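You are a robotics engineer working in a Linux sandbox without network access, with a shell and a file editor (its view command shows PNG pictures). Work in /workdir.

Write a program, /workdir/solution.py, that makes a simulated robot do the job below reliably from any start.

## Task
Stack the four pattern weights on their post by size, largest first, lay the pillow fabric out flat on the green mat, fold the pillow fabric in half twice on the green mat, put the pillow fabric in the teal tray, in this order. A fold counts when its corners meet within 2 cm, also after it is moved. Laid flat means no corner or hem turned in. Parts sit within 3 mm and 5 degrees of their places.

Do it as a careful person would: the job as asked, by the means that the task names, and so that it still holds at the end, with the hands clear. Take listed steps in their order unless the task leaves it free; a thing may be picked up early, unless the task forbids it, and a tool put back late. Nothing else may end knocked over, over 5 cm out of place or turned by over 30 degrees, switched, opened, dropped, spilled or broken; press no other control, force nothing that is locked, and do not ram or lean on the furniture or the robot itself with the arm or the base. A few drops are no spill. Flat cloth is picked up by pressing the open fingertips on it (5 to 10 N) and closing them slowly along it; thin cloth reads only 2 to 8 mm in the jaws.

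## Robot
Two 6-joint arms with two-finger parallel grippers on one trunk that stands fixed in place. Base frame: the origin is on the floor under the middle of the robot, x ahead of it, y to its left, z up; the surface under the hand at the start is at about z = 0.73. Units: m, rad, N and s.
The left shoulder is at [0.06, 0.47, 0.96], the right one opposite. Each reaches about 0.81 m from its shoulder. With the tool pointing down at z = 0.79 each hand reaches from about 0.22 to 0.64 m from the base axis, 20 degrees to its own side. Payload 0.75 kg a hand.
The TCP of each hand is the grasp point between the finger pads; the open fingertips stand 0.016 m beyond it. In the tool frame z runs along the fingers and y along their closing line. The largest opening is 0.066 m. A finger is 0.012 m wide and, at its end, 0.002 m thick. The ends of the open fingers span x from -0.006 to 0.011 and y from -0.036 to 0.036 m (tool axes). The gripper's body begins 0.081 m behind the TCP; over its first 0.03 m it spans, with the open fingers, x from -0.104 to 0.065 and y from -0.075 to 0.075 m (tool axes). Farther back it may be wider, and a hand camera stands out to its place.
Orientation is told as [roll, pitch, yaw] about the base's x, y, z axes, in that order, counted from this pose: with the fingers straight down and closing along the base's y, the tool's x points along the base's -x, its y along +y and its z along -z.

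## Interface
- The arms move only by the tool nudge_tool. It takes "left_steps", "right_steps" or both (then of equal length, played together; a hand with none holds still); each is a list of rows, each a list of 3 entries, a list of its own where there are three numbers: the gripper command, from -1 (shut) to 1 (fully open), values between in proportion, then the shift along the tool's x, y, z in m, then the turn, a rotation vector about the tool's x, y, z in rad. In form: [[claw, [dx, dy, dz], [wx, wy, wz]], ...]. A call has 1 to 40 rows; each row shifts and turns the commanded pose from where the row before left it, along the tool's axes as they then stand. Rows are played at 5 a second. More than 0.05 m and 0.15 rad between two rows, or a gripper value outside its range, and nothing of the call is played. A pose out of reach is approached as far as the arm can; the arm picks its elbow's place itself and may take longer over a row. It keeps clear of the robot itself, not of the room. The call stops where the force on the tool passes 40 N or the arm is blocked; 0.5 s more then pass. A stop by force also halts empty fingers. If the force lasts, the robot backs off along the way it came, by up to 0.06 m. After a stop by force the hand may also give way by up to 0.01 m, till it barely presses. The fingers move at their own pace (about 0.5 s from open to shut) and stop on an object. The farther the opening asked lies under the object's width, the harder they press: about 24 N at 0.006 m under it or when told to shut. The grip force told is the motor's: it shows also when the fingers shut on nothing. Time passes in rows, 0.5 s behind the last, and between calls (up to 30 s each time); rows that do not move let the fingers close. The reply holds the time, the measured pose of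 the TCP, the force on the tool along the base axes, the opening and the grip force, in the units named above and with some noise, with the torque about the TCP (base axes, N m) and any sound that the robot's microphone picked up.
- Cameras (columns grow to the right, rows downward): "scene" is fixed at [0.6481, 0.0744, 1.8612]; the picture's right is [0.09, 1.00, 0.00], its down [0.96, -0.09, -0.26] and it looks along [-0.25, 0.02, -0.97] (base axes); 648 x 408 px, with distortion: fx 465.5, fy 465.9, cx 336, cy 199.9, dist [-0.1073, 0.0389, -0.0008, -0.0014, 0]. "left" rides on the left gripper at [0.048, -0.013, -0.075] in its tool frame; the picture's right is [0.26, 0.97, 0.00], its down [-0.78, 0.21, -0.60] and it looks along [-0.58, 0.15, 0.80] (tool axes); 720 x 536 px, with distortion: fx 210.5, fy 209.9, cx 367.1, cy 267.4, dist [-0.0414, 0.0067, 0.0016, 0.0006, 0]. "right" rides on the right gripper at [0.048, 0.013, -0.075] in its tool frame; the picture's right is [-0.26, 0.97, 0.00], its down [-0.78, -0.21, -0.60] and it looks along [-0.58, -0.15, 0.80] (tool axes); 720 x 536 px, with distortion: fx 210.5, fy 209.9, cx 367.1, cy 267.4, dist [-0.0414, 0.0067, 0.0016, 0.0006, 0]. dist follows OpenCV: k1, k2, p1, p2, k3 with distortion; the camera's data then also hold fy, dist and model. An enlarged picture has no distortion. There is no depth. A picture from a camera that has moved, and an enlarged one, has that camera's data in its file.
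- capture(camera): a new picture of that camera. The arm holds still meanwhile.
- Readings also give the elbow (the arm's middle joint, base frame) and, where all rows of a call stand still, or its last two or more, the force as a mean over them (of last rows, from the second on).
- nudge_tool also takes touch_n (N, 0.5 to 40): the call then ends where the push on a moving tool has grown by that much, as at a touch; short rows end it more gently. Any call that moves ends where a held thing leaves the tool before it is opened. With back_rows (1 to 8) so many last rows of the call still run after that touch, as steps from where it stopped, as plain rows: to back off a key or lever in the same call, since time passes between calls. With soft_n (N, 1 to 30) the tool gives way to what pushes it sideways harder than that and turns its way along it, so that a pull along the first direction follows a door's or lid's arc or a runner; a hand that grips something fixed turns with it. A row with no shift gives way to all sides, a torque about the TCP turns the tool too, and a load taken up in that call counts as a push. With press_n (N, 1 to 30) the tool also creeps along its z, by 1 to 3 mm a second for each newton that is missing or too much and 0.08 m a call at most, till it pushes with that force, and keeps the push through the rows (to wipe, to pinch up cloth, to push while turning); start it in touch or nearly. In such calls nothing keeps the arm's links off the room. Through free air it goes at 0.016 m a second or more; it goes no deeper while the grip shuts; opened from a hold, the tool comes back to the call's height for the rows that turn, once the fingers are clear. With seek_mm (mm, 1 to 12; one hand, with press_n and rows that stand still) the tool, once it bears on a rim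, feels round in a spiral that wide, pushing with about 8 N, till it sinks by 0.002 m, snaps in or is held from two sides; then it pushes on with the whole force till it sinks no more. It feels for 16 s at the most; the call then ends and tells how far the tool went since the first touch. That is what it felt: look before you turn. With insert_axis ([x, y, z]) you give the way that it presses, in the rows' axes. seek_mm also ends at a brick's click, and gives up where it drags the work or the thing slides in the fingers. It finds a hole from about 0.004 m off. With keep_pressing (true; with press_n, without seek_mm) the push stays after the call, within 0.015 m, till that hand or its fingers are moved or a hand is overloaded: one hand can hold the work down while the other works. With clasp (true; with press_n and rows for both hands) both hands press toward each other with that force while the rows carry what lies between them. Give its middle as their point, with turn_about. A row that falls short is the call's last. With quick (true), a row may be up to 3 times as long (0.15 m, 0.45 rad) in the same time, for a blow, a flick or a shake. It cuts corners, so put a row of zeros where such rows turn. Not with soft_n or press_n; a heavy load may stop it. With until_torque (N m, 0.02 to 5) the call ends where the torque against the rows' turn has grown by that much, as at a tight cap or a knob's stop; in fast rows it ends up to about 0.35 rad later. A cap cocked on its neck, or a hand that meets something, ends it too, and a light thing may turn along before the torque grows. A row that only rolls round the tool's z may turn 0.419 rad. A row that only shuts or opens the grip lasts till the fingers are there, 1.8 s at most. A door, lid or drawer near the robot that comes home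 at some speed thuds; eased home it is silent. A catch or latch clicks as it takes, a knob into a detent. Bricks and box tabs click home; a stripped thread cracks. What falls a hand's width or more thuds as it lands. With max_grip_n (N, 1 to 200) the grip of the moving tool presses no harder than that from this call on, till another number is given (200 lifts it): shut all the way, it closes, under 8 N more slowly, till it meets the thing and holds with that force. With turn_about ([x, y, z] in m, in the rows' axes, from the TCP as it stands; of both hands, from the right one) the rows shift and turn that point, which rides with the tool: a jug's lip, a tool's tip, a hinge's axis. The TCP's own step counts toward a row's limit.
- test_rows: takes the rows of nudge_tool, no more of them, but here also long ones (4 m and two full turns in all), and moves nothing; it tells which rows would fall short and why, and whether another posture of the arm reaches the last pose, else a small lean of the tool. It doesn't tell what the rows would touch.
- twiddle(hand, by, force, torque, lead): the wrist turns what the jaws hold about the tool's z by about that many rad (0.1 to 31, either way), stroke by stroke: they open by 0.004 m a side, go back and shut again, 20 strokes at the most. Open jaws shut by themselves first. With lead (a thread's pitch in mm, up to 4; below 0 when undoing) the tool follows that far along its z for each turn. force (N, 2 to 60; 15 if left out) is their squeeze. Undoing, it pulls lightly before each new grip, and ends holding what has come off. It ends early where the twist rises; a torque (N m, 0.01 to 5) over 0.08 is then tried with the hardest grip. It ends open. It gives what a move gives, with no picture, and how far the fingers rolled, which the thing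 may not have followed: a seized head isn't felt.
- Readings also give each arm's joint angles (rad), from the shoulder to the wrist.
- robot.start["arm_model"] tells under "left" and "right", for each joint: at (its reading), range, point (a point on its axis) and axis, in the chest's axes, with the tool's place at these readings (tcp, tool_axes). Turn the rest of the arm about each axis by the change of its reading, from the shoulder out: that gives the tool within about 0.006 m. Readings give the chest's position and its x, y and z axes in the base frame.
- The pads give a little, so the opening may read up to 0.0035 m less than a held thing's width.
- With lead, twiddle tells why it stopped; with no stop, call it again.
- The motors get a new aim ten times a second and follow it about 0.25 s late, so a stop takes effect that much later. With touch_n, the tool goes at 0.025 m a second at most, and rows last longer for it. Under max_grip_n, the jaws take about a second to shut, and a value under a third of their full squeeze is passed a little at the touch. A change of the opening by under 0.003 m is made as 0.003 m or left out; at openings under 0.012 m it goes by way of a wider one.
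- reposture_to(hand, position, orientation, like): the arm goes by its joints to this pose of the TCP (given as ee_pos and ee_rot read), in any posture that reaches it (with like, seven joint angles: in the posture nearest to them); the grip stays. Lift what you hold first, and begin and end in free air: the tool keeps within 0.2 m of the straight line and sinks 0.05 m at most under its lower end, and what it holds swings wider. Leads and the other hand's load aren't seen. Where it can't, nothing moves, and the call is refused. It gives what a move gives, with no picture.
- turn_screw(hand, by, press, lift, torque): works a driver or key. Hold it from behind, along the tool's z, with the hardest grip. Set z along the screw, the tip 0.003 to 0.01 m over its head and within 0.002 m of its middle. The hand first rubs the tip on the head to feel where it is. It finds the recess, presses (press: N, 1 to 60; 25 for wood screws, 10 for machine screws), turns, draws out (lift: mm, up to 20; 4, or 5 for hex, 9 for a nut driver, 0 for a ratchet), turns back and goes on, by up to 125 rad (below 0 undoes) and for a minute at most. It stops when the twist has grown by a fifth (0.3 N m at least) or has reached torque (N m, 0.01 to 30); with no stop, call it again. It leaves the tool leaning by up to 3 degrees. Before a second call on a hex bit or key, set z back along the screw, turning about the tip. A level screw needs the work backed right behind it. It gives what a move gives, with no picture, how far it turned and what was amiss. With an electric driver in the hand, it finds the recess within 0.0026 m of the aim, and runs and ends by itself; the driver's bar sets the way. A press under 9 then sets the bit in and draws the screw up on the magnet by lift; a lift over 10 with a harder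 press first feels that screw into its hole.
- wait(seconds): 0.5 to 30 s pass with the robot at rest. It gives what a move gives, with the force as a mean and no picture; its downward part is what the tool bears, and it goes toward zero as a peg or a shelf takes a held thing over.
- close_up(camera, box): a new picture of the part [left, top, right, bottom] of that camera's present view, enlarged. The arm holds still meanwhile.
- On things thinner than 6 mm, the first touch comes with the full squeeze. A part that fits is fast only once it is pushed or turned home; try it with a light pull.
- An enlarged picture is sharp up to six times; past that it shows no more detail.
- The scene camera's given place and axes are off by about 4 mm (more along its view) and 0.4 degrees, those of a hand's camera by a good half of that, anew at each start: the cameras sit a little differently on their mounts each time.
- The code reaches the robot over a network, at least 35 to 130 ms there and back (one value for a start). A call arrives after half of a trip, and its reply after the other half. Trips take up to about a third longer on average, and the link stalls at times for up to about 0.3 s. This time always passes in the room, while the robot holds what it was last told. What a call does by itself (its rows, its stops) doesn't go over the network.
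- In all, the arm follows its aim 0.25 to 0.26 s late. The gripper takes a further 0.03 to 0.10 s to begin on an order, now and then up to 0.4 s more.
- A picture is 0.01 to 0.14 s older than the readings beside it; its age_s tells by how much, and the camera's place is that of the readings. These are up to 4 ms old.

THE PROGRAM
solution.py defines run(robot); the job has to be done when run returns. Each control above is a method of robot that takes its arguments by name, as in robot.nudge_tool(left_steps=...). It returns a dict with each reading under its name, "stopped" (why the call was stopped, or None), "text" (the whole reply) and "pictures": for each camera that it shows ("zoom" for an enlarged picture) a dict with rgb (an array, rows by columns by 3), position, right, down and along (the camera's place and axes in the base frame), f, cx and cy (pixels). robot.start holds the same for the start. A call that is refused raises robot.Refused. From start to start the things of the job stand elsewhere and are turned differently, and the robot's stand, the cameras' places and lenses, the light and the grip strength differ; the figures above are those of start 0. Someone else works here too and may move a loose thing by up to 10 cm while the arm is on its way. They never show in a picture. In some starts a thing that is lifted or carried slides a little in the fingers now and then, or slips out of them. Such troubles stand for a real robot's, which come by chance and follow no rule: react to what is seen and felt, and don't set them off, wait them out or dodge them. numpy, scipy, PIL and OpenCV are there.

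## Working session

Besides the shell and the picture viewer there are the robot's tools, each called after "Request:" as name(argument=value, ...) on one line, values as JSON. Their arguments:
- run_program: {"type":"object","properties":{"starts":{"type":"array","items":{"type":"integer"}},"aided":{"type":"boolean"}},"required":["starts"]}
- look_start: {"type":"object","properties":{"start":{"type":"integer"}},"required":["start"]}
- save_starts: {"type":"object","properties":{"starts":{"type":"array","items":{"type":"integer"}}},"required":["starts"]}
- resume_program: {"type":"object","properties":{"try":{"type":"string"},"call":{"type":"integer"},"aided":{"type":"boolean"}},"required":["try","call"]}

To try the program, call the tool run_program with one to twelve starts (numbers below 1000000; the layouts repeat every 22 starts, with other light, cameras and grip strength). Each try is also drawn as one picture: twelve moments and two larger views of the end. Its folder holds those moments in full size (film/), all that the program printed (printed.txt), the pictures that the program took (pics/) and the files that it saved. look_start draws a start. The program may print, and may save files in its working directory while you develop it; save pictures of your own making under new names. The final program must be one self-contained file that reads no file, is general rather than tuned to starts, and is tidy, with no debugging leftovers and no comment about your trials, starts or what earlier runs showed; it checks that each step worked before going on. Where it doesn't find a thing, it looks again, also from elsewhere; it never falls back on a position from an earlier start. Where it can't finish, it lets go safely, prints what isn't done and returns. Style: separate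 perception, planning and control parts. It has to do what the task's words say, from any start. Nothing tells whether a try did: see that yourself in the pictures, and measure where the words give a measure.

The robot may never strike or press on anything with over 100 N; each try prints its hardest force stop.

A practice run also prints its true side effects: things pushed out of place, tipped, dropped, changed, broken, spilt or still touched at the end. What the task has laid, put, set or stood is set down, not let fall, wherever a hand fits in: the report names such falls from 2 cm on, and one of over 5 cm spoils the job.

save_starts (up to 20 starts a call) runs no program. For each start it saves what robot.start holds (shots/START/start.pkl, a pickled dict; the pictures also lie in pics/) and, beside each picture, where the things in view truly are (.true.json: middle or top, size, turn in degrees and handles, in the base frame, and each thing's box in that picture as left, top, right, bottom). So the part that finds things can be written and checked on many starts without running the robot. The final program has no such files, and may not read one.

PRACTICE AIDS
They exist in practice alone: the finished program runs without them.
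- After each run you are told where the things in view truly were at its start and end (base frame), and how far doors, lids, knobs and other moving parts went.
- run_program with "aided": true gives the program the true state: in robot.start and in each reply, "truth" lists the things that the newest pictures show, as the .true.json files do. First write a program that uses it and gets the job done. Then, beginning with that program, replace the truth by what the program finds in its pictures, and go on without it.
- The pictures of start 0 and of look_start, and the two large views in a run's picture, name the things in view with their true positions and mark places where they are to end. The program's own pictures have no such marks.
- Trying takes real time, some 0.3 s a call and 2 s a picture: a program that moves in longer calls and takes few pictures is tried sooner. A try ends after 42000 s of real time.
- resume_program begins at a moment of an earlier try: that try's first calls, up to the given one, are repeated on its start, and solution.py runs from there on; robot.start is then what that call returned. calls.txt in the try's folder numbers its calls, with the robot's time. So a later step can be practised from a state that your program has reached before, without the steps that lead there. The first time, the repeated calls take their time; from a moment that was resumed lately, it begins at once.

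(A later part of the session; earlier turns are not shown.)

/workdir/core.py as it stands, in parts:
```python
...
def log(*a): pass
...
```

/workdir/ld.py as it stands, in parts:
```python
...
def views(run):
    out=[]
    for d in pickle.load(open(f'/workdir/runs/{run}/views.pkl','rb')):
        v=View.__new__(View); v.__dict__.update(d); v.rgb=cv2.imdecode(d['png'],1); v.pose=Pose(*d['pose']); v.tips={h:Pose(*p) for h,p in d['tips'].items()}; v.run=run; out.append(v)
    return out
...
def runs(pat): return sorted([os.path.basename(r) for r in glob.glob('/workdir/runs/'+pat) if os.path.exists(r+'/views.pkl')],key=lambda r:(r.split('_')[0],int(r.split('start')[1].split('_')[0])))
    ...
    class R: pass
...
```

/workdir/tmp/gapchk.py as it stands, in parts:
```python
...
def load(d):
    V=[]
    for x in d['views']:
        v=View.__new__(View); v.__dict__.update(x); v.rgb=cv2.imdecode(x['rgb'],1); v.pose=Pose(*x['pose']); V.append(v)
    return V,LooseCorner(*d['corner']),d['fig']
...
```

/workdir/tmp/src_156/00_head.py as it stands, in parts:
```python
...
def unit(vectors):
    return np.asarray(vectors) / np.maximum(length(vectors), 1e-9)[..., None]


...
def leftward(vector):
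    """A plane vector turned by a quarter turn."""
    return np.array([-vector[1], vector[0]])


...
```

```bash
cd /workdir && cat dev.py | head -220
```

```text
# ---------------------------------------------------------------- development hooks
import pickle, time, base64, zlib, traceback
np.set_printoptions(precision=4, suppress=True, linewidth=220)
_LOG = open('log.txt', 'w'); _VIEWS = []; _T0 = time.time()
def log(*a): print(f'[{Spy.n} {Spy.t:.0f}s {time.time()-_T0:.0f}r]', *a, file=_LOG, flush=True)
class Spy:
    n = 0; t = 0.; truth = {}; rig = None; states = {}
    def __init__(s, robot): s._r = robot; s.start = robot.start; s.Refused = robot.Refused; Spy.truth = {t['name']: t for t in robot.start.get('truth', [])}
    def __getattr__(s, name):
        def call(**kw):
            Spy.n += 1
            r = getattr(s._r, name)(**kw); Spy.t = r.get('t', Spy.t)
            Spy.truth.update({t['name']: t for t in r.get('truth', [])})
            extra = [l for l in r['text'].split('\n') if not l.startswith(('t:', 'left_', 'right_', 'chest', 'left joints', 'right joints', 'taken', 'stops so far')) and 'of its own' not in l]
            if extra: log('   >>', name, extra)
            if Spy.rig is not None:
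                d = {k: v for k, v in Spy.rig.__dict__.items() if k in ('command', 'aim', 'lead', 'jaws', 'reading', 'adrift')}
                if 't' in r: d['reading'] = r
                d['reading'] = {k: v for k, v in d['reading'].items() if k not in ('pictures', 'truth', 'text', 'arm_model')}
                d['command'] = {h: tuple(p) for h, p in d['command'].items()}
                Spy.states[Spy.n] = pickle.dumps(d)
            return r
        return call
def _spy_view(name):
    plain = getattr(Rig, name)
    def f(self, *a, **k):
        v = plain(self, *a, **k)
        _VIEWS.append(dict(n=Spy.n, kind=name, hand=a[0] if a and isinstance(a[0], str) else None, pose=tuple(v.pose), focal=v.focal, centre=v.centre, distortion=v.distortion,
                           png=cv2.imencode('.jpg', v.rgb, [cv2.IMWRITE_JPEG_QUALITY, 96, cv2.IMWRITE_JPEG_SAMPLING_FACTOR, cv2.IMWRITE_JPEG_SAMPLING_FACTOR_444])[1], tips={h: tuple(self.tip(h)) for h in HANDS}, opening={h: self.opening(h) for h in HANDS}, truth=dict(Spy.truth)))
        return v
    setattr(Rig, name, f)
_spy_view('hand_view'); _spy_view('scene_view')
_plain_init = Rig.__init__
def _init(self, robot): _plain_init(self, robot); Spy.rig = self
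Rig.__init__ = _init
def where(rig, *hands):
    for h in hands or HANDS:
        t, g = rig.tip(h), rig.goal(h)
        log('  ', h, t.point, 'err', (1000 * (t.point - g.point)).round(1), np.degrees(turn_vector(t.axes @ g.axes.T)).round(1), 'F', rig.reading[h + '_wrist_force'], 'o', rig.opening(h), 'q', rig.angles(h).round(2))
def fab():
    f = Spy.truth.get('pillow fabric')
    if f: log('   fabric', f['own_corners'], 'open', f['lies_open'], 'top', f['top_z'], {k: v for k, v in f.items() if k not in ('name', 'corners', 'own_corners', 'lies_open', 'top_z', 'centre')}); return np.array(f['own_corners'])
def off_truth(name, p):
    name = {0.058: 'large', 0.05: 'medium', 0.042: 'small', 0.034: 'tiny'}[name] + ' pattern weight' if not isinstance(name, str) else {'basket': 'remnant basket', 'weight tray': 'pattern weight tray'}.get(name, name)
    if name in Spy.truth and 'off' in KEEP: return 'off', (1000 * (p - KEEP['off'][:2] - Spy.truth[name]['centre'][:2])).round(1).tolist(), Spy.truth[name]['centre'][2]
KEEP = {}
def restore(robot):
    D = pickle.loads(zlib.decompress(base64.b64decode(STATE)))
    key = lambda r: np.r_[r['t'], r['left_ee_pos'], r['right_ee_pos']]
    d = min(D, key=lambda d: np.abs(key(pickle.loads(d['state'])['reading']) - key(robot.start)).sum()); Spy.which = D.index(d) if 0 else [x is d for x in D].index(True)
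    log('resumed', d['name'], d['n'], key(pickle.loads(d['state'])['reading']) - key(robot.start))
    real = robot.start; robot.start = d['start']
    for p in robot.start['pictures'].values(): p['rgb'] = np.zeros(p['rgb'], np.uint8)
    rig = Rig(robot); rig.__dict__.update(pickle.loads(d['state'])); rig.command = {h: Pose(*p) for h, p in rig.command.items()}
    for h in HANDS: rig.arms[h].errors = d['errors'][h]
    rig.gains = d.get('gains', rig.gains)
    rig.scene.pose = Pose(*d['scene']); Spy.n = d['n']; KEEP.update(d['keep'])
    return rig, Rectangle(*KEEP['mat'])
def run(robot):
    spy = Spy(robot)
    try: main(spy)
    except BaseException: log(traceback.format_exc()); print(traceback.format_exc()[-600:])
    rig = Spy.rig; st = dict(spy.start); st['pictures'] = {c: {**p, 'rgb': p['rgb'].shape} for c, p in st['pictures'].items()}
    pickle.dump(dict(start=st, states=Spy.states, errors={h: rig.arms[h].errors for h in HANDS}, scene=tuple(rig.scene.pose), gains=rig.gains, keep=KEEP), open('state.pkl', 'wb'))
    pickle.dump(_VIEWS, open('views.pkl', 'wb')); log('end')
FOCALS=[465,328,323,335,377,316,358,452,301,287,336,358,420,373,321,294,409,330,454,510,494,323]
def variant(rig, starts):
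    return int(np.argmin([abs(FOCALS[s] + 0.5 - rig.scene.focal[0]) for s in starts]))
def true_obstacles():
    out = []; off = KEEP['off'][:2]
    for name, size, h in (('teal tray', None, 0.04), ('remnant basket', None, 0.06), ('pattern weight tray', None, 0.012), ('weight post', 0.088, 0.012), ('weight post', 0.05, 0.084)):
        t = Spy.truth.get(name)
        if t: out.append(Obstacle(Rectangle.around(Rectangle(np.array(t['centre'][:2]) + off, np.array([size, size] if size else t['size'][:2]), 0 if size else np.radians(t['yaw'])).corners), h))
        else: log('no truth of', name)
    return out
def gaps():
    if not Spy.truth: return
    C = np.array(Spy.truth['pillow fabric']['own_corners']); D = 1000 * length(C[:, None] - C[None]); log('   GAPS', [int(D[a, b]) for a, b in ((0, 1), (1, 2), (2, 3), (3, 0), (0, 2), (1, 3))])

def held_corners(rig):
    if not Spy.truth: return ''
    C=np.array(Spy.truth['pillow fabric']['own_corners'])+KEEP['off']
    return ' '.join(f"{h[0]}{np.argmin(d)}:{1000*d.min():.0f}" for h in HANDS for d in [length(C-rig.tip(h).point)])
def tip_error(rig,h,tip):
    if not Spy.truth: return tip
    C=np.array(Spy.truth['pillow fabric']['own_corners'])+KEEP['off']; k=np.argmin(C[:,2]); top=rig.tip(OTHER[h]).point
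    return str((1000*(top[2]-C[:,2])).round().astype(int).tolist()).replace(' ','')+('None' if tip is None else str((1000*(tip-C[k])@turn(bearing(rig.arms[h].outward(top))*UP)).round().astype(int).tolist()).replace(' ',''))
def which_corner(tip):
    if not Spy.truth: return ''
    d=length(TC()-tip.place); return f'c{np.argmin(d)}:{1000*d.min():.0f}'
def TC(): return np.array(Spy.truth['pillow fabric']['own_corners'])[:,:2]+KEEP['off'][:2]
def cg(tag=''):
    if not Spy.truth: return
    C=np.array(Spy.truth['pillow fabric']['own_corners']); C=1000*(C-[0,0,.73]); D=length(C[:,None]-C[None])
    if D.max()>200: out=pairs()
    else: out=[int(D.max())]+(C-[*C[:,:2].mean(0),0]).round().astype(int).tolist()
    log('NOTE',tag+str(out).replace(' ',''))
def mark():
    if Spy.truth: C=np.array(Spy.truth['pillow fabric']['own_corners']); k=sorted(np.argsort(C[:,2])[:2],key=lambda i:C[i,1]); KEEP['mark']=(k,C[k,:2])
def moved():
    if Spy.truth: k,B=KEEP['mark']; log('NOTE mv'+str((1000*(np.array(Spy.truth['pillow fabric']['own_corners'])[k,:2]-B)).round().astype(int).tolist()).replace(' ',''))
def top_error(place):
    if not Spy.truth: return ''
    C=np.array(Spy.truth['pillow fabric']['own_corners'])+KEEP['off']; k=np.argmax(C[:,2]-(length(C[:,:2]-place)>0.06))
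    return str((1000*(place-C[k,:2])).round().astype(int).tolist()).replace(' ','')
def resumed(robot):
    rig,mat=restore(robot); table=Table(mat); view=rig.scene_view()
    for name,t in (('teal tray','teal tray'),('basket','remnant basket'),('weight tray','pattern weight tray')):
        table.see_vessel(view,name,np.array(Spy.truth[t]['centre'][:2]) if t in Spy.truth else np.array([.65,.33]),0.1)
    survey(rig,table); return rig,table
def polar(tag):
    f=Spy.truth['pillow fabric']; C=1000*np.array(f['own_corners']); m=C[:,:2].mean(0); r=unit(m-1000*np.array(f['centre'][:2]))
    P=(C[:,:2]-m)@np.array([r,leftward(r)]).T; s=lambda v:str(v.round().astype(int).tolist()).replace(' ','')
    log('NOTE',tag,int(length(C[:,None]-C[None]).max()),'r'+s(P[:,0]),'t'+s(P[:,1]),'z'+s(C[:,2]-730))
def modes(tag):
    if not Spy.truth: return
    f=Spy.truth['pillow fabric']; C=1000*np.array(f['own_corners']); m=C[:,:2].mean(0); r=unit(m-1000*np.array(f['centre'][:2]))
    P=(C[:,:2]-m)@np.array([r,leftward(r)*KEEP.get('tsign',1)]).T; s=lambda v:str(v.round().astype(int).tolist()).replace(' ','')
    M=np.array([[1,-1,-1,1],[-1,-1,1,1],[1,-1,1,-1]])/2   # half c0c3 - c1c2, inner - outer, skew
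    log('NOTE',tag,int(length(C[:,None]-C[None]).max()),'r'+s(M@P[:,0])+'t'+s(M@P[:,1])+'z%d'%(C[:,2].max()-730))
def TC3(): return 1000*np.array(Spy.truth['pillow fabric']['own_corners'])
def ss(v): return str(np.round(v).astype(int).tolist()).replace(' ','')
def pairs(): C=TC3(); return ss(C[0]-C[1])+ss(C[3]-C[2])
P=dict(b1=0.002,t1=0.,bl=0.002,br=0.002,inset=0.025,lean=0.5,swing=0)
CHOICES={}
def draw(rig):
    rng=KEEP.setdefault('rng',np.random.default_rng(int(rig.scene.focal[0]*100)+KEEP.get('seed',0)))
    for k,v in CHOICES.items(): P[k]=v[rng.integers(len(v))]
    log('NOTE P',' '.join(f'{k}={P[k]}' for k in CHOICES))
def swing_test(rig,fold):
    g={h:rig.goal(h) for h in HANDS}
    if P['swing'] and fold is FIRST_FOLD and g['left'].point[2]>0.85:
        cg('pre'); rig.move({h:[raised(shifted(g[h],[d,0]),0.02) for d in [0,-0.092]*4] for h in HANDS},speed=0.24,rest=4); rig.move(g,speed=0.1,rest=3)
def true_slant():
    if not Spy.truth: return ''
    d=TC()[1]-TC()[3]; return np.sign(d[0]*d[1])
def halves():
    C=TC3(); j=int(np.argsort(length(C-C[0]))[1]); KEEP['H']=np.array([1 if i in (0,j) else -1 for i in range(4)]); KEEP['L']=np.array([1 if i in (0,4-j) else -1 for i in range(4)])
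    KEEP['L']*=1 if KEEP['L']@C[:,2]>0 else -1
def md(tag,r):
    """modes along r (from the crease to the ends) and t (from the first crease to the hems): half, outer-inner, skew"""
    C=TC3(); r=unit(np.array(r,float)); t=leftward(r); t=t*np.sign(t@(C[:,:2].mean(0)-1000*np.array(Spy.truth['pillow fabric']['centre'][:2])))
    H=KEEP['H']*(1 if KEEP['H']@C[:,2]>0 else -1); M=np.array([H,KEEP['L'],[1,-1,1,-1]])/2
    log('NOTE',tag,int(length(C[:,None]-C[None]).max()),'r'+ss(M@C[:,:2]@r)+'t'+ss(M@C[:,:2]@t)+'z'+ss(C[:,2]-730))
def two(tag):
    if not Spy.truth: return
    C=TC3(); j=np.argsort(length(C-C[0]))[1]; k,l=[i for i in (1,2,3) if i!=j]; log('NOTE',tag,f'0-{j}'+ss(C[0]-C[j])+f'{k}-{l}'+ss(C[k]-C[l]))

def relate():
    if not Spy.truth: return
    C=TC3(); k=np.argsort(C[:,0]); mv=sorted(k[:2],key=lambda i:C[i,2]); low=mv[0]; st=sorted(k[2:],key=lambda i:abs(i-low)==2)
    KEEP['rel']=[(st[1],st[0]),(mv[1],st[0]),(mv[0],st[0])]; log('NOTE near',ss(C[mv[0]]-C[mv[1]]))
def shot(rig,h):
    if not Spy.truth: return
    rig.hand_view(h); C=TC3(); log('NOTE',*[ss(C[a]-C[b]) for a,b in KEEP['rel'][1:]])

def note_gap(corner,Q):
    loc=lambda q:1000*np.r_[corner.axes@(q[:2]-Q[1,:2]),q[2]-TABLE_Z]; wide=lambda C:round(1000*length(C[:,None]-C[None]).max())
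    if Spy.truth: C=TC3()/1000+KEEP['off']; log('NOTE gap',wide(Q),ss(loc(Q[0])),'true',wide(C),ss([loc(c) for c in C]))
    else: log('NOTE gap',wide(Q),ss([loc(c) for c in Q]))
```

```bash
cd /workdir && for d in runs/154_*; do echo "== $d"; grep -E "NOTE (FLAT|MISHAP|FAILED|DONE|relay|dis|rub|stretch|gap)" $d/log.txt | sed -E 's/^\[[0-9]+ ([0-9]+)s [0-9]+r\] NOTE /\1 /' | cut -c1-42 | tr '\n' '|'; echo; done
```

```text
== runs/154_start166
225 dis 143 c3:106 c2:1|295 dis 0 c3:3 c2:2|306 rub 3 True|324 stretch 0 3|336 stretch 1 3|352 stretch 0 2|366 relay -1|397 dis 0 c3:3 c2:3|412 stretch 1 3|428 stretch 0 3|440 stretch 1 2|456 relay 1|488 dis 0 c0:3 c1:3|503 stretch 1 3|519 stretch 0 3|531 stretch 1 2|547 relay -1|580 dis 0 c3:3 c2:3|590 stretch 1 3|607 stretch 0 3|618 stretch 1 2|634 relay 1|671 dis 0 c0:3 c1:4|683 relay -1|716 dis 0 c3:3 c2:2|726 stretch 1 3|742 stretch 0 3|754 stretch 1 2|860 dis 0 c0:3 c1:2|872 relay 1|905 dis 0 c3:3 c2:2|917 MISHAP the fabric does not lie flat|920 rub 2 True|939 relay -1|974 dis 68 c0:3 c1:19|985 rub 2 True|1003 stretch 1 2|1020 stretch 0 2|1035 stretch 1 3|1051 relay 1|1092 dis 0 c3:2 c2:3|1107 relay -1|1138 dis 63 c0:3 c1:15|1150 rub 2 True|1169 relay -1|1202 dis 66 c0:3 c1:17|1213 stretch 0 2|1228 stretch 1 3|1243 stretch 1 2|1258 rub 2 True|1276 relay -1|1308 dis 60 c0:3 c1:15|1320 rub 2 True|1338 stretch 0 2|1353 stretch 1 3|1449 dis 340 c3:102 c3:130|1603 dis 144 c3:31 c2:80|1646 MISHAP the fabric shows no long hem|1800 dis 129 c0:50 c1:18|1807 FAILED time|
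== runs/154_start168
223 dis 0 c3:2 c2:3|236 stretch 1 3|251 FLAT 251 -1.0|376 MISHAP the packet's corners do not lie|459 dis 184 c2:4 c3:4|538 dis 30 c2:2 c3:3|553 relay -1|584 dis 30 c2:5 c3:3|596 relay 1|633 dis 0 c1:2 c0:1|650 stretch 0 2|667 FLAT 667 1.0|787 MISHAP the packet's corners do not lie|820 MISHAP no corner of the fabric hangs f|973 dis 71 c1:15 c3:52|1054 dis 224 c2:2 c0:51|1130 MISHAP the fabric shows no long hem|1320 dis 211 c1:138 c0:2|1447 dis 119 c1:91 c3:8|1524 MISHAP the fabric shows no long hem|1624 dis 216 c1:46 c0:2|1727 dis 115 c1:45 c0:6|1839 dis 79 c2:35 c3:2|1844 FAILED time|
== runs/154_start171
228 dis 250 c2:154 c3:57|420 dis 60 c0:32 c2:34|425 MISHAP the fabric shows no long hem|545 dis 120 c3:3 c1:95|642 dis 181 c0:1 c2:32|778 dis 82 c3:8 c1:36|854 MISHAP the fabric shows no long hem|1106 MISHAP no corner of the fabric hangs |1254 dis 69 c1:23 c0:3|1267 relay -1|1298 dis 75 c1:24 c0:1|1309 relay 1|1340 dis 60 c2:1 c3:21|1352 rub 1 True|1370 rub 3 True|1387 relay 1|1423 dis 64 c2:2 c3:0|1435 rub 3 True|1453 relay 1|1485 dis 62 c2:2 c3:0|1497 relay -1|1530 dis 1 c1:3 c0:2|1541 stretch 1 3|1556 stretch 0 2|1571 stretch 0 3|1583 stretch 1 2|1597 FLAT 1597 -1.0|1714 gap 33 [29,-9,13] true 52 [[0,-1,1],[|1736 gap 21 [15,-9,12] true 57 [[0,-2,1],[|1756 gap 20 [13,-9,14] true 56 [[-1,-2,1],|1776 gap 20 [13,-8,13] true 56 [[0,-1,1],[|1797 gap 26 [20,-15,-8] true 58 [[0,-2,1],|1797 MISHAP the fabric's corners do not me|1812 FAILED time|
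== runs/154_start174
223 dis 0 c3:3 c2:4|237 stretch 1 3|253 FLAT 253 -1.0|365 gap 25 [19,-8,10] true 27 [[22,-9,16],|387 gap 18 [4,2,19] true 18 [[3,0,17],[9,7|424 gap 11 [2,-2,11] true 13 [[3,-3,9],[9,|450 gap 12 [7,-5,9] true 14 [[9,-7,10],[9,|471 gap 14 [7,-6,11] true 12 [[8,-7,9],[9,|490 gap 16 [12,-9,7] true 14 [[12,-9,4],[9|511 gap 12 [5,-8,9] true 12 [[5,-8,6],[7,3|544 gap 34 [28,-17,8] true 34 [[29,-16,12]|544 MISHAP the fabric's corners have parte|667 dis 0 c1:2 c0:2|679 rub 0 True|698 stretch 1 3|714 FLAT 714 -1.0|833 gap 41 [37,-9,17] true 41 [[1,-1,6],[1|856 gap 34 [19,-7,28] true 38 [[1,-1,4],[5|877 gap 34 [18,-7,29] true 39 [[0,-1,5],[5|898 gap 33 [19,-6,28] true 39 [[2,-1,6],[6|918 gap 21 [9,-10,17] true 39 [[0,-1,1],[4|918 MISHAP the fabric's corners do not mee|1096 dis 0 c0:2 c1:3|1108 relay 1|1146 dis 60 c3:3 c2:14|1161 rub 3 True|1180 relay 1|1216 dis 60 c3:3 c2:30|1228 relay -1|1260 dis 0 c0:2 c1:1|1270 relay 1|1305 dis 60 c3:15 c2:21|1317 rub 0 True|1336 rub 3 True|1353 relay 1|1390 dis 60 c3:13 c2:28|1406 rub 0 True|1425 rub 3 True|1535 MISHAP no corner of the fabric hangs |1724 dis 30 c3:9 c2:3|1736 rub 0 True|1755 rub 1 True|1772 stretch 1 3|1788 stretch 0 2|1802 stretch 1 2|1818 FAILED time|
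== runs/154_start91
222 dis 0 c3:2 c2:3|234 rub 0 True|251 stretch 1 3|266 FLAT 266 -1.0|386 gap 28 [26,-5,11] true 30 [[27,-6,13],|406 gap 16 [1,2,11] true 20 [[3,0,12],[19,|429 gap 9 [-1,-1,1] true 17 [[-1,-1,1],[16|462 gap 7 [3,0,11] true 6 [[3,-1,8],[4,3,5|462 DONE 462|
== runs/154_start92
226 dis 0 c3:4 c2:2|241 stretch 1 3|256 FLAT 256 -1.0|372 gap 36 [32,-10,13] true 34 [[31,-8,12]|394 gap 13 [5,-3,12] true 13 [[5,-3,9],[12|413 gap 15 [7,-10,5] true 13 [[6,-7,8],[12|435 gap 17 [5,-11,12] true 15 [[6,-10,10],|468 gap 27 [16,-19,16] true 26 [[16,-17,14|486 gap 26 [16,-21,4] true 25 [[17,-18,5],|504 gap 26 [16,-21,3] true 26 [[16,-18,7],|504 MISHAP the fabric's corners have parte|612 dis 0 c1:1 c0:2|624 relay 1|659 dis 0 c2:2 c3:1|671 stretch 1 3|686 FLAT 686 -1.0|799 gap 27 [21,6,17] true 31 [[0,-2,1],[13|820 gap 21 [14,5,15] true 32 [[0,-2,1],[12|842 gap 20 [12,5,16] true 32 [[0,-1,1],[11|862 gap 22 [13,5,18] true 33 [[-1,-2,1],[1|882 gap 19 [10,4,16] true 33 [[0,-2,1],[12|882 MISHAP the fabric's corners do not mee|976 dis 295 c1:88 c1:164|1051 dis 60 c3:7 c2:30|1150 dis 0 c0:2 c1:2|1162 rub 0 True|1180 relay 1|1214 dis 0 c3:3 c2:1|1226 rub 0 True|1245 stretch 0 2|1259 FLAT 1259 1.0|1376 gap 20 [16,-8,8] true 23 [[0,0,1],[7,|1398 gap 14 [10,-6,8] true 17 [[0,0,1],[6,|1419 gap 14 [10,-5,9] true 17 [[-1,1,1],[6|1442 gap 14 [10,-7,5] true 17 [[-1,-1,1],[|1464 gap 15 [9,-8,9] true 13 [[0,0,1],[7,2|1496 gap 14 [5,-8,16] true 15 [[-1,-2,6],[|1496 DONE 1496|
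== runs/154_start93
237 dis 64 c3:2 c2:18|385 dis 60 c0:2 c2:59|503 dis 0 c0:2 c1:2|515 stretch 0 2|531 FLAT 531 1.0|657 gap 28 [22,-3,18] true 23 [[-1,0,1],[1|680 gap 21 [14,-2,18] true 21 [[-1,-1,1],[|703 gap 21 [14,-2,17] true 20 [[0,-1,1],[1|726 gap 23 [15,-2,19] true 20 [[-1,-1,1],[|749 gap 22 [14,-1,19] true 20 [[-1,0,1],[0|749 MISHAP the fabric's corners do not mee|835 dis 266 c3:23 c2:122|943 dis 60 c3:36 c2:8|957 relay -1|990 dis 100 c3:49 c2:2|1002 relay -1|1040 dis 0 c3:4 c2:2|1052 rub 0 True|1071 relay 1|1108 dis 0 c0:2 c1:6|1124 stretch 1 3|1142 rub 3 True|1161 relay 1|1198 dis 30 c0:2 c1:12|1211 rub 3 True|1231 relay 1|1266 dis 30 c0:2 c1:12|1282 rub 3 True|1397 dis 61 c3:53 c1:19|1491 dis 60 c0:16 c1:9|1504 relay -1|1537 dis 60 c0:25 c1:11|1547 MISHAP the fabric does not lie flat|1550 relay -1|1586 dis 60 c0:16 c1:9|1599 relay -1|1635 dis 60 c0:15 c1:11|1648 relay 1|1687 dis 60 c3:20 c2:2|1706 relay 1|1745 dis 60 c3:20 c2:2|1761 rub 0 True|1780 rub 2 True|1798 stretch 1 3|1814 stretch 0 2|1830 stretch 1 2|1847 stretch 0 3|1859 FLAT 1859 1.0|1956 MISHAP the strip's end has fallen bey|1959 FAILED time|
== runs/154_start94
245 dis 0 c3:1 c2:3|257 rub 0 True|276 stretch 1 3|290 FLAT 290 -1.0|406 gap 24 [19,-3,15] true 22 [[18,-7,13],|427 gap 19 [4,3,17] true 21 [[2,0,14],[19,|448 gap 13 [1,0,8] true 18 [[0,-1,6],[17,-|476 gap 13 [2,2,13] true 13 [[1,0,9],[11,-|496 gap 8 [1,0,7] true 12 [[0,-1,5],[11,0,|530 gap 17 [10,-8,17] true 16 [[9,-8,18],[|548 gap 14 [8,-8,12] true 13 [[7,-10,11],[|548 DONE 548|
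== runs/154_start95
239 dis 0 c3:3 c2:2|252 rub 0 True|271 stretch 1 3|287 stretch 0 3|299 stretch 1 2|315 FLAT 315 -1.0|454 gap 12 [4,-2,12] true 170 [[160,56,12]|482 gap 5 [-1,-1,5] true 167 [[156,56,12],|516 gap 15 [12,-9,9] true 17 [[10,-8,12],[|536 gap 16 [9,-11,9] true 18 [[11,-10,8],[|536 DONE 536|
== runs/154_start96
221 dis 60 c3:3 c2:11|233 stretch 1 3|249 rub 3 True|266 relay 1|307 dis 0 c0:3 c1:3|320 stretch 1 3|337 FLAT 337 -1.0|479 gap 36 [32,-11,11] true 41 [[33,-11,11|500 gap 14 [6,-6,12] true 29 [[8,-6,15],[3|521 gap 18 [10,-7,14] true 29 [[11,-6,13],|542 gap 16 [7,-6,14] true 30 [[10,-6,16],[|569 gap 17 [8,-7,14] true 30 [[12,-6,15],[|590 gap 11 [6,-6,9] true 29 [[9,-6,15],[4,|616 gap 13 [9,-7,7] true 31 [[13,-7,15],[2|637 gap 17 [8,-6,15] true 29 [[10,-6,14],[|658 gap 16 [5,-5,15] true 29 [[8,-5,15],[3|679 gap 10 [5,-6,8] true 30 [[8,-6,14],[3,|705 gap 26 [19,-6,18] true 34 [[20,-7,15],|726 gap 15 [5,-9,12] true 31 [[8,-9,13],[3|744 gap 14 [5,-10,9] true 30 [[7,-9,7],[2,|777 gap 37 [31,-18,13] true 53 [[33,-16,12|777 MISHAP the fabric's corners have parte|896 MISHAP no corner of the fabric hangs f|938 MISHAP no corner of the fabric hangs f|1040 dis 60 c2:56 c3:3|1127 dis 0 c2:1 c3:9|1139 relay 1|1179 dis 0 c1:1 c0:2|1193 rub 2 False|1196 relay -1|1228 dis 0 c2:2 c3:4|1239 stretch 0 2|1255 stretch 1 3|1270 stretch 1 2|1284 FLAT 1284 1.0|1402 gap 28 [23,-12,11] true 29 [[26,-8,13|1423 gap 36 [16,0,33] true 15 [[8,2,14],[8|1444 gap 37 [16,1,34] true 14 [[4,5,13],[7|1466 gap 9 [3,3,9] true 14 [[3,5,13],[8,0,|1485 gap 25 [11,0,23] true 12 [[9,0,8],[8,|1485 MISHAP the fabric's corners do not me|1596 dis 144 c2:0 c0:147|1678 MISHAP no corner of the fabric hangs |1833 dis 30 c0:2 c1:12|1845 rub 2 True|1864 FAILED time|
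== runs/154_start98
241 dis 0 c3:3 c2:3|253 stretch 1 3|269 FLAT 269 -1.0|378 MISHAP the jaws get no clean hold of a|477 dis 0 c3:2 c2:2|490 relay 1|528 dis 0 c0:4 c1:1|541 stretch 1 3|558 FLAT 558 -1.0|588 MISHAP the fabric's corners do not mee|681 dis 70 c3:71 c2:14|826 MISHAP no corner of the fabric hangs f|1039 dis 60 c0:1 c1:1|1051 stretch 0 2|1067 rub 2 True|1086 stretch 1 2|1101 relay -1|1135 dis 0 c0:1 c1:3|1146 stretch 0 2|1162 stretch 0 3|1174 FLAT 1174 1.0|1302 MISHAP the packet's corners do not li|1382 dis 254 c3:2 c1:29|1513 dis 60 c0:5 c2:19|1611 dis 62 c3:3 c1:34|1616 MISHAP the fabric shows no long hem|1791 dis 0 c0:1 c1:5|1804 stretch 0 2|1820 stretch 0 3|1832 stretch 1 2|1848 FAILED time|
== runs/154_start99
244 dis 0 c3:2 c2:3|258 stretch 0 3|271 stretch 1 3|286 FLAT 286 -1.0|406 gap 20 [15,-10,9] true 20 [[16,-12,6],|428 gap 13 [4,-6,11] true 15 [[3,-7,6],[9,|447 gap 9 [1,-1,10] true 16 [[0,0,5],[9,12|476 gap 14 [6,-8,11] true 15 [[5,-8,6],[9,|499 gap 13 [6,-8,10] true 14 [[5,-7,5],[8,|533 gap 36 [26,-23,16] true 40 [[25,-22,9]|533 MISHAP the fabric's corners have parte|748 dis 127 c2:1 c3:2|838 MISHAP no corner of the fabric hangs f|958 dis 315 c1:134 c1:63|1036 dis 350 c0:116 c3:3|1234 dis 49 c1:41 c3:24|1241 MISHAP the fabric shows no long hem|1405 dis 185 c2:51 c0:59|1513 dis 0 c1:7 c0:4|1526 relay 1|1562 dis 60 c2:0 c3:14|1575 relay -1|1610 dis 0 c1:2 c0:2|1625 rub 3 True|1644 relay 1|1678 dis 352 c0:1 c0:124|1678 MISHAP a corner has slipped out|1766 dis 276 c1:15 c3:31|1859 dis 60 c2:107 c3:23|1872 FAILED time|
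```

```bash
cd /workdir && cat tmp/k2.py; python3 tmp/k2.py 152 154 155 156 | cut -c1-170; cat src/35_reach.py
```

```text
import sys,re; sys.path.insert(0,'/workdir')
from ld import *
ss=lambda v:'['+','.join(f'{x:3.0f}' for x in np.ravel(v))+']'
for r in sum((runs(p+'_*') for p in sys.argv[1:]),[]):
    L=open(f'runs/{r}/log.txt').read().splitlines(); num=lambda l:int(l[1:].split()[0])
    F=[num(l) for l in L if 'NOTE FLAT' in l]
    if not F: continue
    V=pickle.load(open(f'runs/{r}/views.pkl','rb')); T=lambda n:1000*np.array([v for v in V if v['n']<=n][-1]['truth']['pillow fabric']['own_corners'])
    for k,n in enumerate(F):
        e=next((num(l) for l in L if 'NOTE FOLD' in l and n<num(l)<n+50),None)
        if e is None: continue
        A,B=T(n),T(e); o=np.argsort(A[:,0]); near=sorted(o[:2],key=lambda i:A[i,1]); far=sorted(o[2:],key=lambda i:A[i,1])
        a=unit(A[far].mean(0)-A[near].mean(0))[:2]; out=[]
        for s,i,j in zip((1,-1),near,far):
            d=(B[i]-B[j])[:2]; out.append(f'n{i} z{A[i,2]-730:2.0f} f{j} z{A[j,2]-730:2.0f} side{length(A[i]-A[j])-310:3.0f} -> low-up {ss([d@a,s*d@leftward(a)])} z{B[i,2]-730:2.0f},{B[j,2]-730:2.0f}')
        bad=max(length((B[i]-B[j])[:2]) for i,j in zip(near,far))
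        print(r[:3],r.split('start')[1],k,n,*out,'hems',ss([length(A[near[0]]-A[near[1]])-435,length(A[far[0]]-A[far[1]])-435]),'BAD' if bad>17 else '',sep=' | ')
152 | 69 | 0 | 360 | n0 z 1 f3 z 1 side -1 -> low-up [ -1,-10] z 5, 1 | n1 z 1 f2 z 1 side -2 -> low-up [ -5,  7] z 1, 1 | hems | [ -1, -3] | 
152 | 70 | 0 | 321 | n3 z 7 f0 z 6 side  0 -> low-up [-11, 28] z 1, 6 | n2 z 1 f1 z 5 side -1 -> low-up [ -0,-12] z 1, 7 | hems | [ -2,  1] | BAD
152 | 71 | 0 | 284 | n0 z 1 f3 z 1 side  0 -> low-up [ -3, -6] z 1, 5 | n1 z 1 f2 z 1 side -3 -> low-up [ -3,  3] z 1, 2 | hems | [ -5, -0] | 
152 | 75 | 0 | 214 | n0 z 1 f3 z 1 side  1 -> low-up [ -4,-10] z 1, 1 | n1 z 1 f2 z 1 side  1 -> low-up [ -4, 11] z 1, 1 | hems | [ -1,  1] | 
152 | 77 | 0 | 225 | n0 z 3 f3 z 1 side -3 -> low-up [ -3,-18] z 1, 1 | n1 z 1 f2 z 1 side  1 -> low-up [ 13, 18] z 5, 1 | hems | [ -0,  2] | BAD
152 | 78 | 0 | 255 | n0 z 1 f3 z 1 side -3 -> low-up [ -5,-13] z 1, 1 | n1 z 1 f2 z 1 side  2 -> low-up [ -3, 14] z 1, 1 | hems | [ -5, -1] | 
152 | 79 | 0 | 214 | n0 z 1 f3 z 1 side  1 -> low-up [ -3,-13] z 1, 1 | n1 z 1 f2 z 1 side  3 -> low-up [ -3, 12] z 1, 1 | hems | [  1,  2] | 
152 | 80 | 0 | 390 | n3 z 1 f0 z 1 side -4 -> low-up [  4, 12] z 1, 1 | n2 z 3 f1 z 7 side -4 -> low-up [-10,-17] z 5,16 | hems | [ -5,  1] | BAD
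154 | 91 | 0 | 219 | n0 z 2 f3 z 1 side -1 -> low-up [ -4,-10] z 1, 1 | n1 z 1 f2 z 1 side  0 -> low-up [ -5, 10] z 1, 1 | hems | [  1,  2] | 
154 | 92 | 0 | 214 | n0 z 6 f3 z 1 side -5 -> low-up [ -6, -8] z 1, 1 | n1 z 1 f2 z 1 side -0 -> low-up [ -3, 11] z 1, 1 | hems | [ -7,  2] | 
154 | 92 | 1 | 511 | n2 z 1 f1 z 1 side -3 -> low-up [ -5, -8] z 3, 4 | n3 z 2 f0 z 2 side  1 -> low-up [-15, 28] z 1, 1 | hems | [ -2,  0] | BAD
154 | 92 | 2 | 896 | n3 z10 f0 z 1 side -8 -> low-up [  4,  9] z 1, 1 | n2 z 4 f1 z 2 side -7 -> low-up [ -0,-12] z 1, 4 | hems | [ -8, -0] | 
154 | 93 | 0 | 359 | n3 z 1 f0 z 1 side  1 -> low-up [ -3,  8] z 1, 1 | n2 z 4 f1 z 8 side -6 -> low-up [  1,-13] z 1,12 | hems | [ -5, -5] | 
154 | 93 | 1 | 1216 | n3 z 2 f0 z 7 side -8 -> low-up [  0,  8] z 4, 7 | n2 z 1 f1 z13 side -5 -> low-up [ -5,-14] z 2,13 | hems | [ -4,-14] | 
154 | 94 | 0 | 230 | n0 z 2 f3 z 1 side -3 -> low-up [ -4,-10] z 1, 3 | n1 z 1 f2 z 1 side -3 -> low-up [ -3, 14] z 5, 7 | hems | [ -9,  0] | 
154 | 95 | 0 | 231 | n0 z 3 f3 z 1 side -2 -> low-up [ -0, -9] z 1, 4 | n1 z 1 f2 z 1 side -1 -> low-up [ -9, 10] z 1, 1 | hems | [ -6, -1] | 
154 | 96 | 0 | 277 | n0 z 4 f3 z 1 side  0 -> low-up [ -5, -6] z 1, 1 | n1 z 1 f2 z 2 side -3 -> low-up [-14,  8] z 1, 1 | hems | [ -2, -1] | 
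154 | 96 | 1 | 952 | n1 z11 f2 z 1 side -4 -> low-up [ -1,  7] z 1, 1 | n0 z 2 f3 z22 side-11 -> low-up [ -1,-23] z 3,23 | hems | [ -7,-12] | BAD
154 | 98 | 0 | 224 | n0 z 2 f3 z 1 side  1 -> low-up [ -4,-11] z 6, 7 | n1 z 1 f2 z 1 side  1 -> low-up [ -5, 11] z 1, 1 | hems | [  3,  5] | 
154 | 98 | 1 | 421 | n0 z 1 f3 z 1 side -6 -> low-up [ -6,-11] z 7, 1 | n1 z 1 f2 z 1 side  4 -> low-up [ -2,  9] z 1, 2 | hems | [  0,  1] | 
154 | 98 | 2 | 853 | n3 z 1 f0 z 3 side -4 -> low-up [-22, 29] z 1,14 | n2 z 1 f1 z16 side -9 -> low-up [ -3,-12] z 5,16 | hems | [ -7, -8] | BAD
154 | 99 | 0 | 236 | n0 z 3 f3 z 1 side -2 -> low-up [ -5, -7] z 3, 2 | n1 z 1 f2 z 1 side  3 -> low-up [ -6, 10] z 1, 1 | hems | [ -2,  5] | 
154 | 168 | 0 | 202 | n0 z 3 f3 z 1 side -3 -> low-up [ -4,-11] z 1, 1 | n1 z 1 f2 z 1 side  1 -> low-up [ -4, 12] z 1, 1 | hems | [ -5,  1] | 
154 | 168 | 1 | 467 | n1 z 5 f2 z 1 side -3 -> low-up [ -3,  5] z 1, 1 | n0 z 6 f3 z 1 side -4 -> low-up [ -5, -4] z 1, 5 | hems | [ -9, -4] | 
154 | 171 | 0 | 1140 | n2 z 1 f1 z15 side -8 -> low-up [  1,-19] z 5,15 | n3 z10 f0 z 1 side -2 -> low-up [-32, 41] z 0, 1 | hems | [ -6,-11] | BAD
154 | 174 | 0 | 203 | n0 z 7 f3 z 1 side -4 -> low-up [ -5,-10] z 1, 1 | n1 z 1 f2 z 1 side  2 -> low-up [ -3, 10] z 1, 1 | hems | [ -3,  0] | 
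154 | 174 | 1 | 498 | n2 z 1 f1 z 1 side  1 -> low-up [ -8,-15] z 1, 1 | n3 z 1 f0 z 6 side  1 -> low-up [-23, 28] z 1,16 | hems | [ -7, -6] | BAD
155 | 176 | 0 | 170 | n0 z 3 f3 z 1 side -2 -> low-up [ -5,-16] z 1, 1 | n1 z 1 f2 z 1 side -4 -> low-up [ 12, 19] z 9, 1 | hems | [-10, -3] | BAD
155 | 178 | 0 | 137 | n0 z 4 f3 z 1 side -1 -> low-up [ -5,-12] z 1, 3 | n1 z 1 f2 z 1 side -4 -> low-up [ -3, 11] z 1, 1 | hems | [ -6,  0] | 
155 | 180 | 0 | 177 | n3 z 2 f0 z 1 side -2 -> low-up [  1, 10] z 2, 1 | n2 z 4 f1 z 3 side -6 -> low-up [ -2,-11] z 1, 4 | hems | [ -7,  1] | 
155 | 181 | 0 | 252 | n0 z 5 f3 z 1 side -4 -> low-up [ -4,-11] z 1, 1 | n1 z 3 f2 z 1 side -0 -> low-up [ -5, 10] z 1, 1 | hems | [ -5, -0] | 
155 | 186 | 0 | 181 | n0 z 1 f3 z12 side -4 -> low-up [-16,-14] z 8,11 | n1 z 1 f2 z 1 side -0 -> low-up [ -5, 13] z 1, 1 | hems | [ -3,  2] | BAD
155 | 188 | 0 | 153 | n0 z 1 f3 z 1 side  0 -> low-up [ -3, -8] z 1, 3 | n1 z 1 f2 z 1 side  1 -> low-up [ -2, 10] z 1, 1 | hems | [ -7,  4] | 
155 | 189 | 0 | 118 | n0 z 1 f3 z 1 side -1 -> low-up [ -5, -9] z 1, 1 | n1 z 1 f2 z 1 side  1 -> low-up [ -3,  9] z 1, 2 | hems | [ -5, -0] | 
155 | 190 | 0 | 152 | n0 z10 f3 z 1 side -6 -> low-up [ -5,-10] z 1, 4 | n1 z 1 f2 z 1 side -0 -> low-up [ -5,  6] z 2, 3 | hems | [ -5, -8] | 
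156 | 200 | 0 | 190 | n0 z 5 f3 z 1 side -3 -> low-up [ -1, -7] z 1, 1 | n1 z 1 f2 z 1 side -2 -> low-up [ -8,  9] z 1, 1 | hems | [ -5,  2] | 
156 | 201 | 0 | 184 | n0 z 1 f3 z 1 side  0 -> low-up [  0, -6] z 1, 1 | n1 z 1 f2 z 1 side  0 -> low-up [ -7,  7] z 1, 1 | hems | [ -9,  3] | 
156 | 203 | 0 | 117 | n0 z 3 f3 z 1 side -1 -> low-up [ -4,-13] z 1, 1 | n1 z 1 f2 z 1 side  4 -> low-up [ -5, 10] z 2, 1 | hems | [  0,  1] | 
156 | 204 | 0 | 264 | n0 z 2 f3 z 1 side  1 -> low-up [ -5, -4] z 3, 6 | n1 z 1 f2 z 1 side -3 -> low-up [-11,  5] z 4, 6 | hems | [ -6, -1] | 
156 | 205 | 0 | 183 | n0 z 1 f3 z 1 side-11 -> low-up [ -5,-10] z10, 1 | n1 z 1 f2 z 1 side -1 -> low-up [-11,  7] z 1, 1 | hems | [ -1,  0] | 
156 | 207 | 0 | 121 | n0 z 2 f3 z 1 side -4 -> low-up [ -3,-10] z 1, 1 | n1 z 1 f2 z 1 side  2 -> low-up [ -4, 10] z 1, 1 | hems | [ -2,  0] | 
156 | 208 | 0 | 262 | n0 z10 f3 z 1 side -7 -> low-up [ -1, -4] z 1, 4 | n1 z 7 f2 z 1 side  3 -> low-up [ -8,  5] z 1, 1 | hems | [ -6, -5] | 
156 | 209 | 0 | 175 | n0 z 3 f3 z 2 side  2 -> low-up [ -3, -7] z 1, 6 | n1 z 1 f2 z 1 side -4 -> low-up [ -7,  9] z 1, 1 | hems | [ -4,  4] | 
156 | 209 | 1 | 330 | n3 z 1 f0 z 1 side  3 -> low-up [ -3,  6] z 1, 1 | n2 z 1 f1 z 6 side -2 -> low-up [ -1, -8] z 1, 7 | hems | [ -0,  0] | 
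156 | 210 | 0 | 162 | n0 z 2 f3 z 1 side -2 -> low-up [ -7,-12] z 1, 2 | n1 z 1 f2 z 1 side  2 -> low-up [-11,  9] z 1, 1 | hems | [  1,  2] | 
156 | 211 | 0 | 127 | n0 z 1 f3 z 1 side -2 -> low-up [ -4,-15] z 1, 3 | n1 z 1 f2 z 1 side  0 -> low-up [ 11, 18] z 3, 1 | hems | [ -6, -0] | BAD
def hand_shape(opening):
    """Points on the outside of a hand, from the point between its fingertips, in tool axes."""
    halves = [(0.005 + 0.38 * back, opening / 2 + 0.002 + 0.42 * back, back) for back in np.linspace(0, 0.063, 8)]
    halves += [(0.022, 0.076, 0.09), (0.022, 0.05, 0.09), (0.0, 0.076, 0.09), (0.035, 0.035, 0.19)]
    points = [(a * x, b * y, -back) for x, y, back in halves for a, b in product((-1, 1), repeat=2)]
    camera_and_mount = [(0.04, 0.089), (0.06, 0.089), (-0.075, 0.122), (-0.105, 0.11), (-0.118, 0.135)]
    return np.array(points + [(x, y, -back) for x, back in camera_and_mount for y in (-0.024, 0, 0.024)])


def clearance(obstacles, points, inside=None):
    """How far points lie from the nearest obstacle; the one given as `inside` is hollow."""
    least = np.full(points.shape[:-1], 1.0)
    for obstacle in obstacles:
        aside = obstacle.outline.depth(points) * (1 if obstacle is inside else -1)
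        least = np.minimum(least, np.maximum(aside, points[..., 2] - TABLE_Z - obstacle.height))
    return least


def hand_pose(arm, point, facing=None, obstacles=(), opening=0.0, twist=0.0, level=False, inside=None, lean=(0, 0)):
    """The pose that gets the fingertips to a point clear of obstacles, as upright and as nearly
    facing a given way as can be; also what that costs, which is over 10 if it cannot be done.

    twist: how far the hand may be turned from that way.  level: both fingertips at one height.
    lean: the way that the fingers had best point, as long as their angle from upright."""
    outward = arm.outward(point)
    wanted = bearing(outward if facing is None else facing)
    leans = np.arange(-0.6, 1.5, 0.06)
    turns, ahead, aside = (part.ravel() for part in np.meshgrid(
        np.linspace(-twist, twist, 1 + 2 * int(twist / 0.1)), leans, [0.0] if level else np.linspace(-0.48, 0.48, 9)))
    toward = heading(wanted + turns) if level else outward[None]
    toward = toward * np.where(toward @ outward < 0, -1, 1)[:, None]
    tilts = ahead[:, None] * toward[:, ::-1] * [1, -1] + aside[:, None] * toward
    axes = (Rotation.from_rotvec(np.c_[tilts, np.zeros(len(tilts))])
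            * Rotation.from_rotvec((wanted + turns)[:, None] * UP)).as_matrix() @ TOOL_DOWN
    shape = hand_shape(opening)
    body = point + shape @ axes.transpose(0, 2, 1)
    over_table = (body[..., 2] - TABLE_Z)[:, shape[:, 2] < -0.05].min(1)
    gap = np.minimum(clearance(obstacles, body, inside).min(1), over_table)
    short = arm.overreach(point, axes)
    cost = (turns ** 2 + length(tilts + leftward(lean)) ** 2 + 6000 * np.maximum(0.018 - gap, 0) ** 2
            + 10 * (gap < 0) + (short > 0) * (20 + 1000 * short))
    best = np.argmin(cost)
    return Pose(np.asarray(point, float), axes[best]), cost[best]


def reaching(arm, point, facing=None):
    """An easy pose in free air."""
    return hand_pose(arm, point, facing)[0]


def side_pose(arm, point, back=0.0, aside=0.0, lean=1.4):
    """A nearly level hand in line with its arm, some way back from a point and swung aside about the shoulder."""
    outward = heading(bearing(arm.outward(point)) + aside)
    place = arm.shoulder[:2] + (length(point[:2] - arm.shoulder[:2]) - back) * outward
    return Pose(np.r_[place, point[2]], hand_axes(outward, lean))


def facing_of(pose):
    """The way that a hand would face if it were stood upright."""
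    return unit(leftward(-pose.axes[:2, 1]) - pose.axes[:2, 0])


def shifted(pose, shift):
    return Pose(pose.point + np.r_[shift, 0], pose.axes)


def raised(pose, height):
    return Pose(pose.point + height * UP, pose.axes)
```

```bash
cd /workdir && cat > tmp/k3.py <<'E'
import sys,re; sys.path.insert(0,'/workdir')
from ld import *
ss=lambda v:'['+','.join(f'{x:3.0f}' for x in np.ravel(v))+']'
for r in sum((runs(p+'_*') for p in sys.argv[1:]),[]):
    L=open(f'runs/{r}/log.txt').read().splitlines(); num=lambda l:int(l[1:].split()[0])
    F=[num(l) for l in L if 'NOTE FLAT' in l]
    if not F: continue
    V=pickle.load(open(f'runs/{r}/views.pkl','rb')); W=lambda n:[v for v in V if v['n']<=n][-1]; T=lambda n:1000*np.array(W(n)['truth']['pillow fabric']['own_corners'])
    for k,n in enumerate(F):
        e=next((num(l) for l in L if 'NOTE FOLD' in l and n<num(l)<n+50),None); h=next((num(l) for l in L if ' HANG' in l and n<num(l)<n+50),None)
        if e is None or h is None: continue
        A,B,H=T(n),T(e),T(h); o=np.argsort(A[:,0]); near=sorted(o[:2],key=lambda i:A[i,1]); far=sorted(o[2:],key=lambda i:A[i,1])
        a=unit(A[far].mean(0)-A[near].mean(0))[:2]
        for s,i,j,hand in zip((1,-1),near,far,('right','left')):
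            if i%2==0: continue
            d=(B[i]-B[j])[:2]; g=1000*W(h)['tips'][hand][0]; R=np.array([[*a,0],[*(s*leftward(a)),0],[0,0,1]])
            print(r[:3],r.split('start')[1],k,h,hand,f'n{i} z{A[i,2]-730:2.0f}','hang low',ss(R@(H[i]-g)),'up',ss(R@(H[j]-g)),'->',ss([d@a,s*d@leftward(a)]),'FLIP' if d@a<-10 and s*d@leftward(a)>20 else '')
E
python3 tmp/k3.py 150 151 152 154 155 156 | sort -k6,6
```

```text
154 168 0 214 left n1 z 1 hang low [  6,-23,-139] up [ 26,-38,-136] -> [ -4, 12] 
154 168 1 479 right n1 z 5 hang low [ -5,-15,-139] up [ 15,-25,-134] -> [ -3,  5] 
154 174 0 215 left n1 z 1 hang low [  9,-16,-141] up [ 41,-32,-134] -> [ -3, 10] 
154 91 0 231 left n1 z 1 hang low [ -5,-13,-140] up [  4,-30,-137] -> [ -5, 10] 
154 92 0 226 left n1 z 1 hang low [ 15,-21,-142] up [ 15,-35,-136] -> [ -3, 11] 
154 94 0 243 left n1 z 1 hang low [  9,-12,-137] up [ 12,-31,-138] -> [ -3, 14] 
154 95 0 243 left n1 z 1 hang low [ -4,-13,-139] up [  4,-29,-138] -> [ -9, 10] 
154 96 0 289 left n1 z 1 hang low [ -4,-11,-114] up [  8,-24,-122] -> [-14,  8] 
154 96 1 964 right n1 z11 hang low [ -4,-24,-138] up [ 14,-40,-134] -> [ -1,  7] 
154 98 0 236 left n1 z 1 hang low [ 14,-26,-142] up [ 36,-41,-137] -> [ -5, 11] 
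154 98 1 433 left n1 z 1 hang low [ 23,-28,-139] up [ 18,-40,-138] -> [ -2,  9] 
154 99 0 248 left n1 z 1 hang low [  0,-14,-140] up [ 27,-27,-135] -> [ -6, 10] 
155 176 0 182 left n1 z 1 hang low [ -8,-22,-138] up [  9,-42,-122] -> [ 12, 19] 
155 178 0 149 left n1 z 1 hang low [  5,-12,-139] up [  9,-28,-135] -> [ -3, 11] 
155 181 0 264 left n1 z 3 hang low [ 13,-17,-139] up [ 24,-30,-134] -> [ -5, 10] 
155 186 0 193 left n1 z 1 hang low [  3,  4,-140] up [  1,-18,-135] -> [ -5, 13] 
155 188 0 165 left n1 z 1 hang low [ -0,-27,-140] up [ -7,-39,-133] -> [ -2, 10] 
155 189 0 130 left n1 z 1 hang low [  4,-32,-142] up [ 12,-46,-138] -> [ -3,  9] 
155 190 0 164 left n1 z 1 hang low [ -4, -8,-140] up [  8,-22,-136] -> [ -5,  6] 
156 200 0 202 left n1 z 1 hang low [ -9,-19,-136] up [  2,-31,-134] -> [ -8,  9] 
156 201 0 196 left n1 z 1 hang low [ -8,-13,-138] up [ 10,-26,-134] -> [ -7,  7] 
156 203 0 129 left n1 z 1 hang low [  3, -4,-142] up [ 16,-17,-138] -> [ -5, 10] 
156 204 0 276 left n1 z 1 hang low [  6,-13,-129] up [ 15,-21,-138] -> [-11,  5] 
156 205 0 196 left n1 z 1 hang low [ -0,-19,-141] up [ 19,-36,-136] -> [-11,  7] 
156 207 0 134 left n1 z 1 hang low [ -0,-21,-141] up [ 25,-34,-138] -> [ -4, 10] 
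156 208 0 275 left n1 z 7 hang low [ 13,-25,-142] up [ 26,-34,-136] -> [ -8,  5] 
156 209 0 187 left n1 z 1 hang low [  1, -9,-139] up [ 21,-27,-136] -> [ -7,  9] 
156 210 0 174 left n1 z 1 hang low [ -3,-24,-140] up [ 10,-40,-133] -> [-11,  9] 
156 211 0 139 left n1 z 1 hang low [  6,-20,-139] up [  5,-44,-124] -> [ 11, 18] 
154 171 0 1153 left n3 z10 hang low [ -2,-34,-139] up [ 29,-44,-134] -> [-32, 41] FLIP
154 174 1 510 left n3 z 1 hang low [ 16,-25,-142] up [ 32,-40,-136] -> [-23, 28] FLIP
154 92 1 523 left n3 z 2 hang low [  8,-31,-144] up [  8,-40,-137] -> [-15, 28] FLIP
154 92 2 908 right n3 z10 hang low [  4,-28,-138] up [ 22,-40,-135] -> [  4,  9] 
154 93 0 371 right n3 z 1 hang low [  1,-38,-142] up [ 32,-51,-134] -> [ -3,  8] 
154 93 1 1229 right n3 z 2 hang low [ 10,-36,-140] up [ 29,-46,-131] -> [  0,  8] 
154 98 2 866 right n3 z 1 hang low [  5,-14,-143] up [ 52,-26,-128] -> [-22, 29] FLIP
155 180 0 189 right n3 z 2 hang low [-11,-26,-140] up [ 20,-42,-130] -> [  1, 10] 
156 209 1 342 right n3 z 1 hang low [  1,-34,-144] up [ 21,-39,-136] -> [ -3,  6] 
```

```bash
cd /workdir && nproc && cat > solution.py <<'E'
import time
def run(robot):
    print(time.time())
    robot.wait(seconds=8)
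    print(time.time())
E
```

```text
2
```

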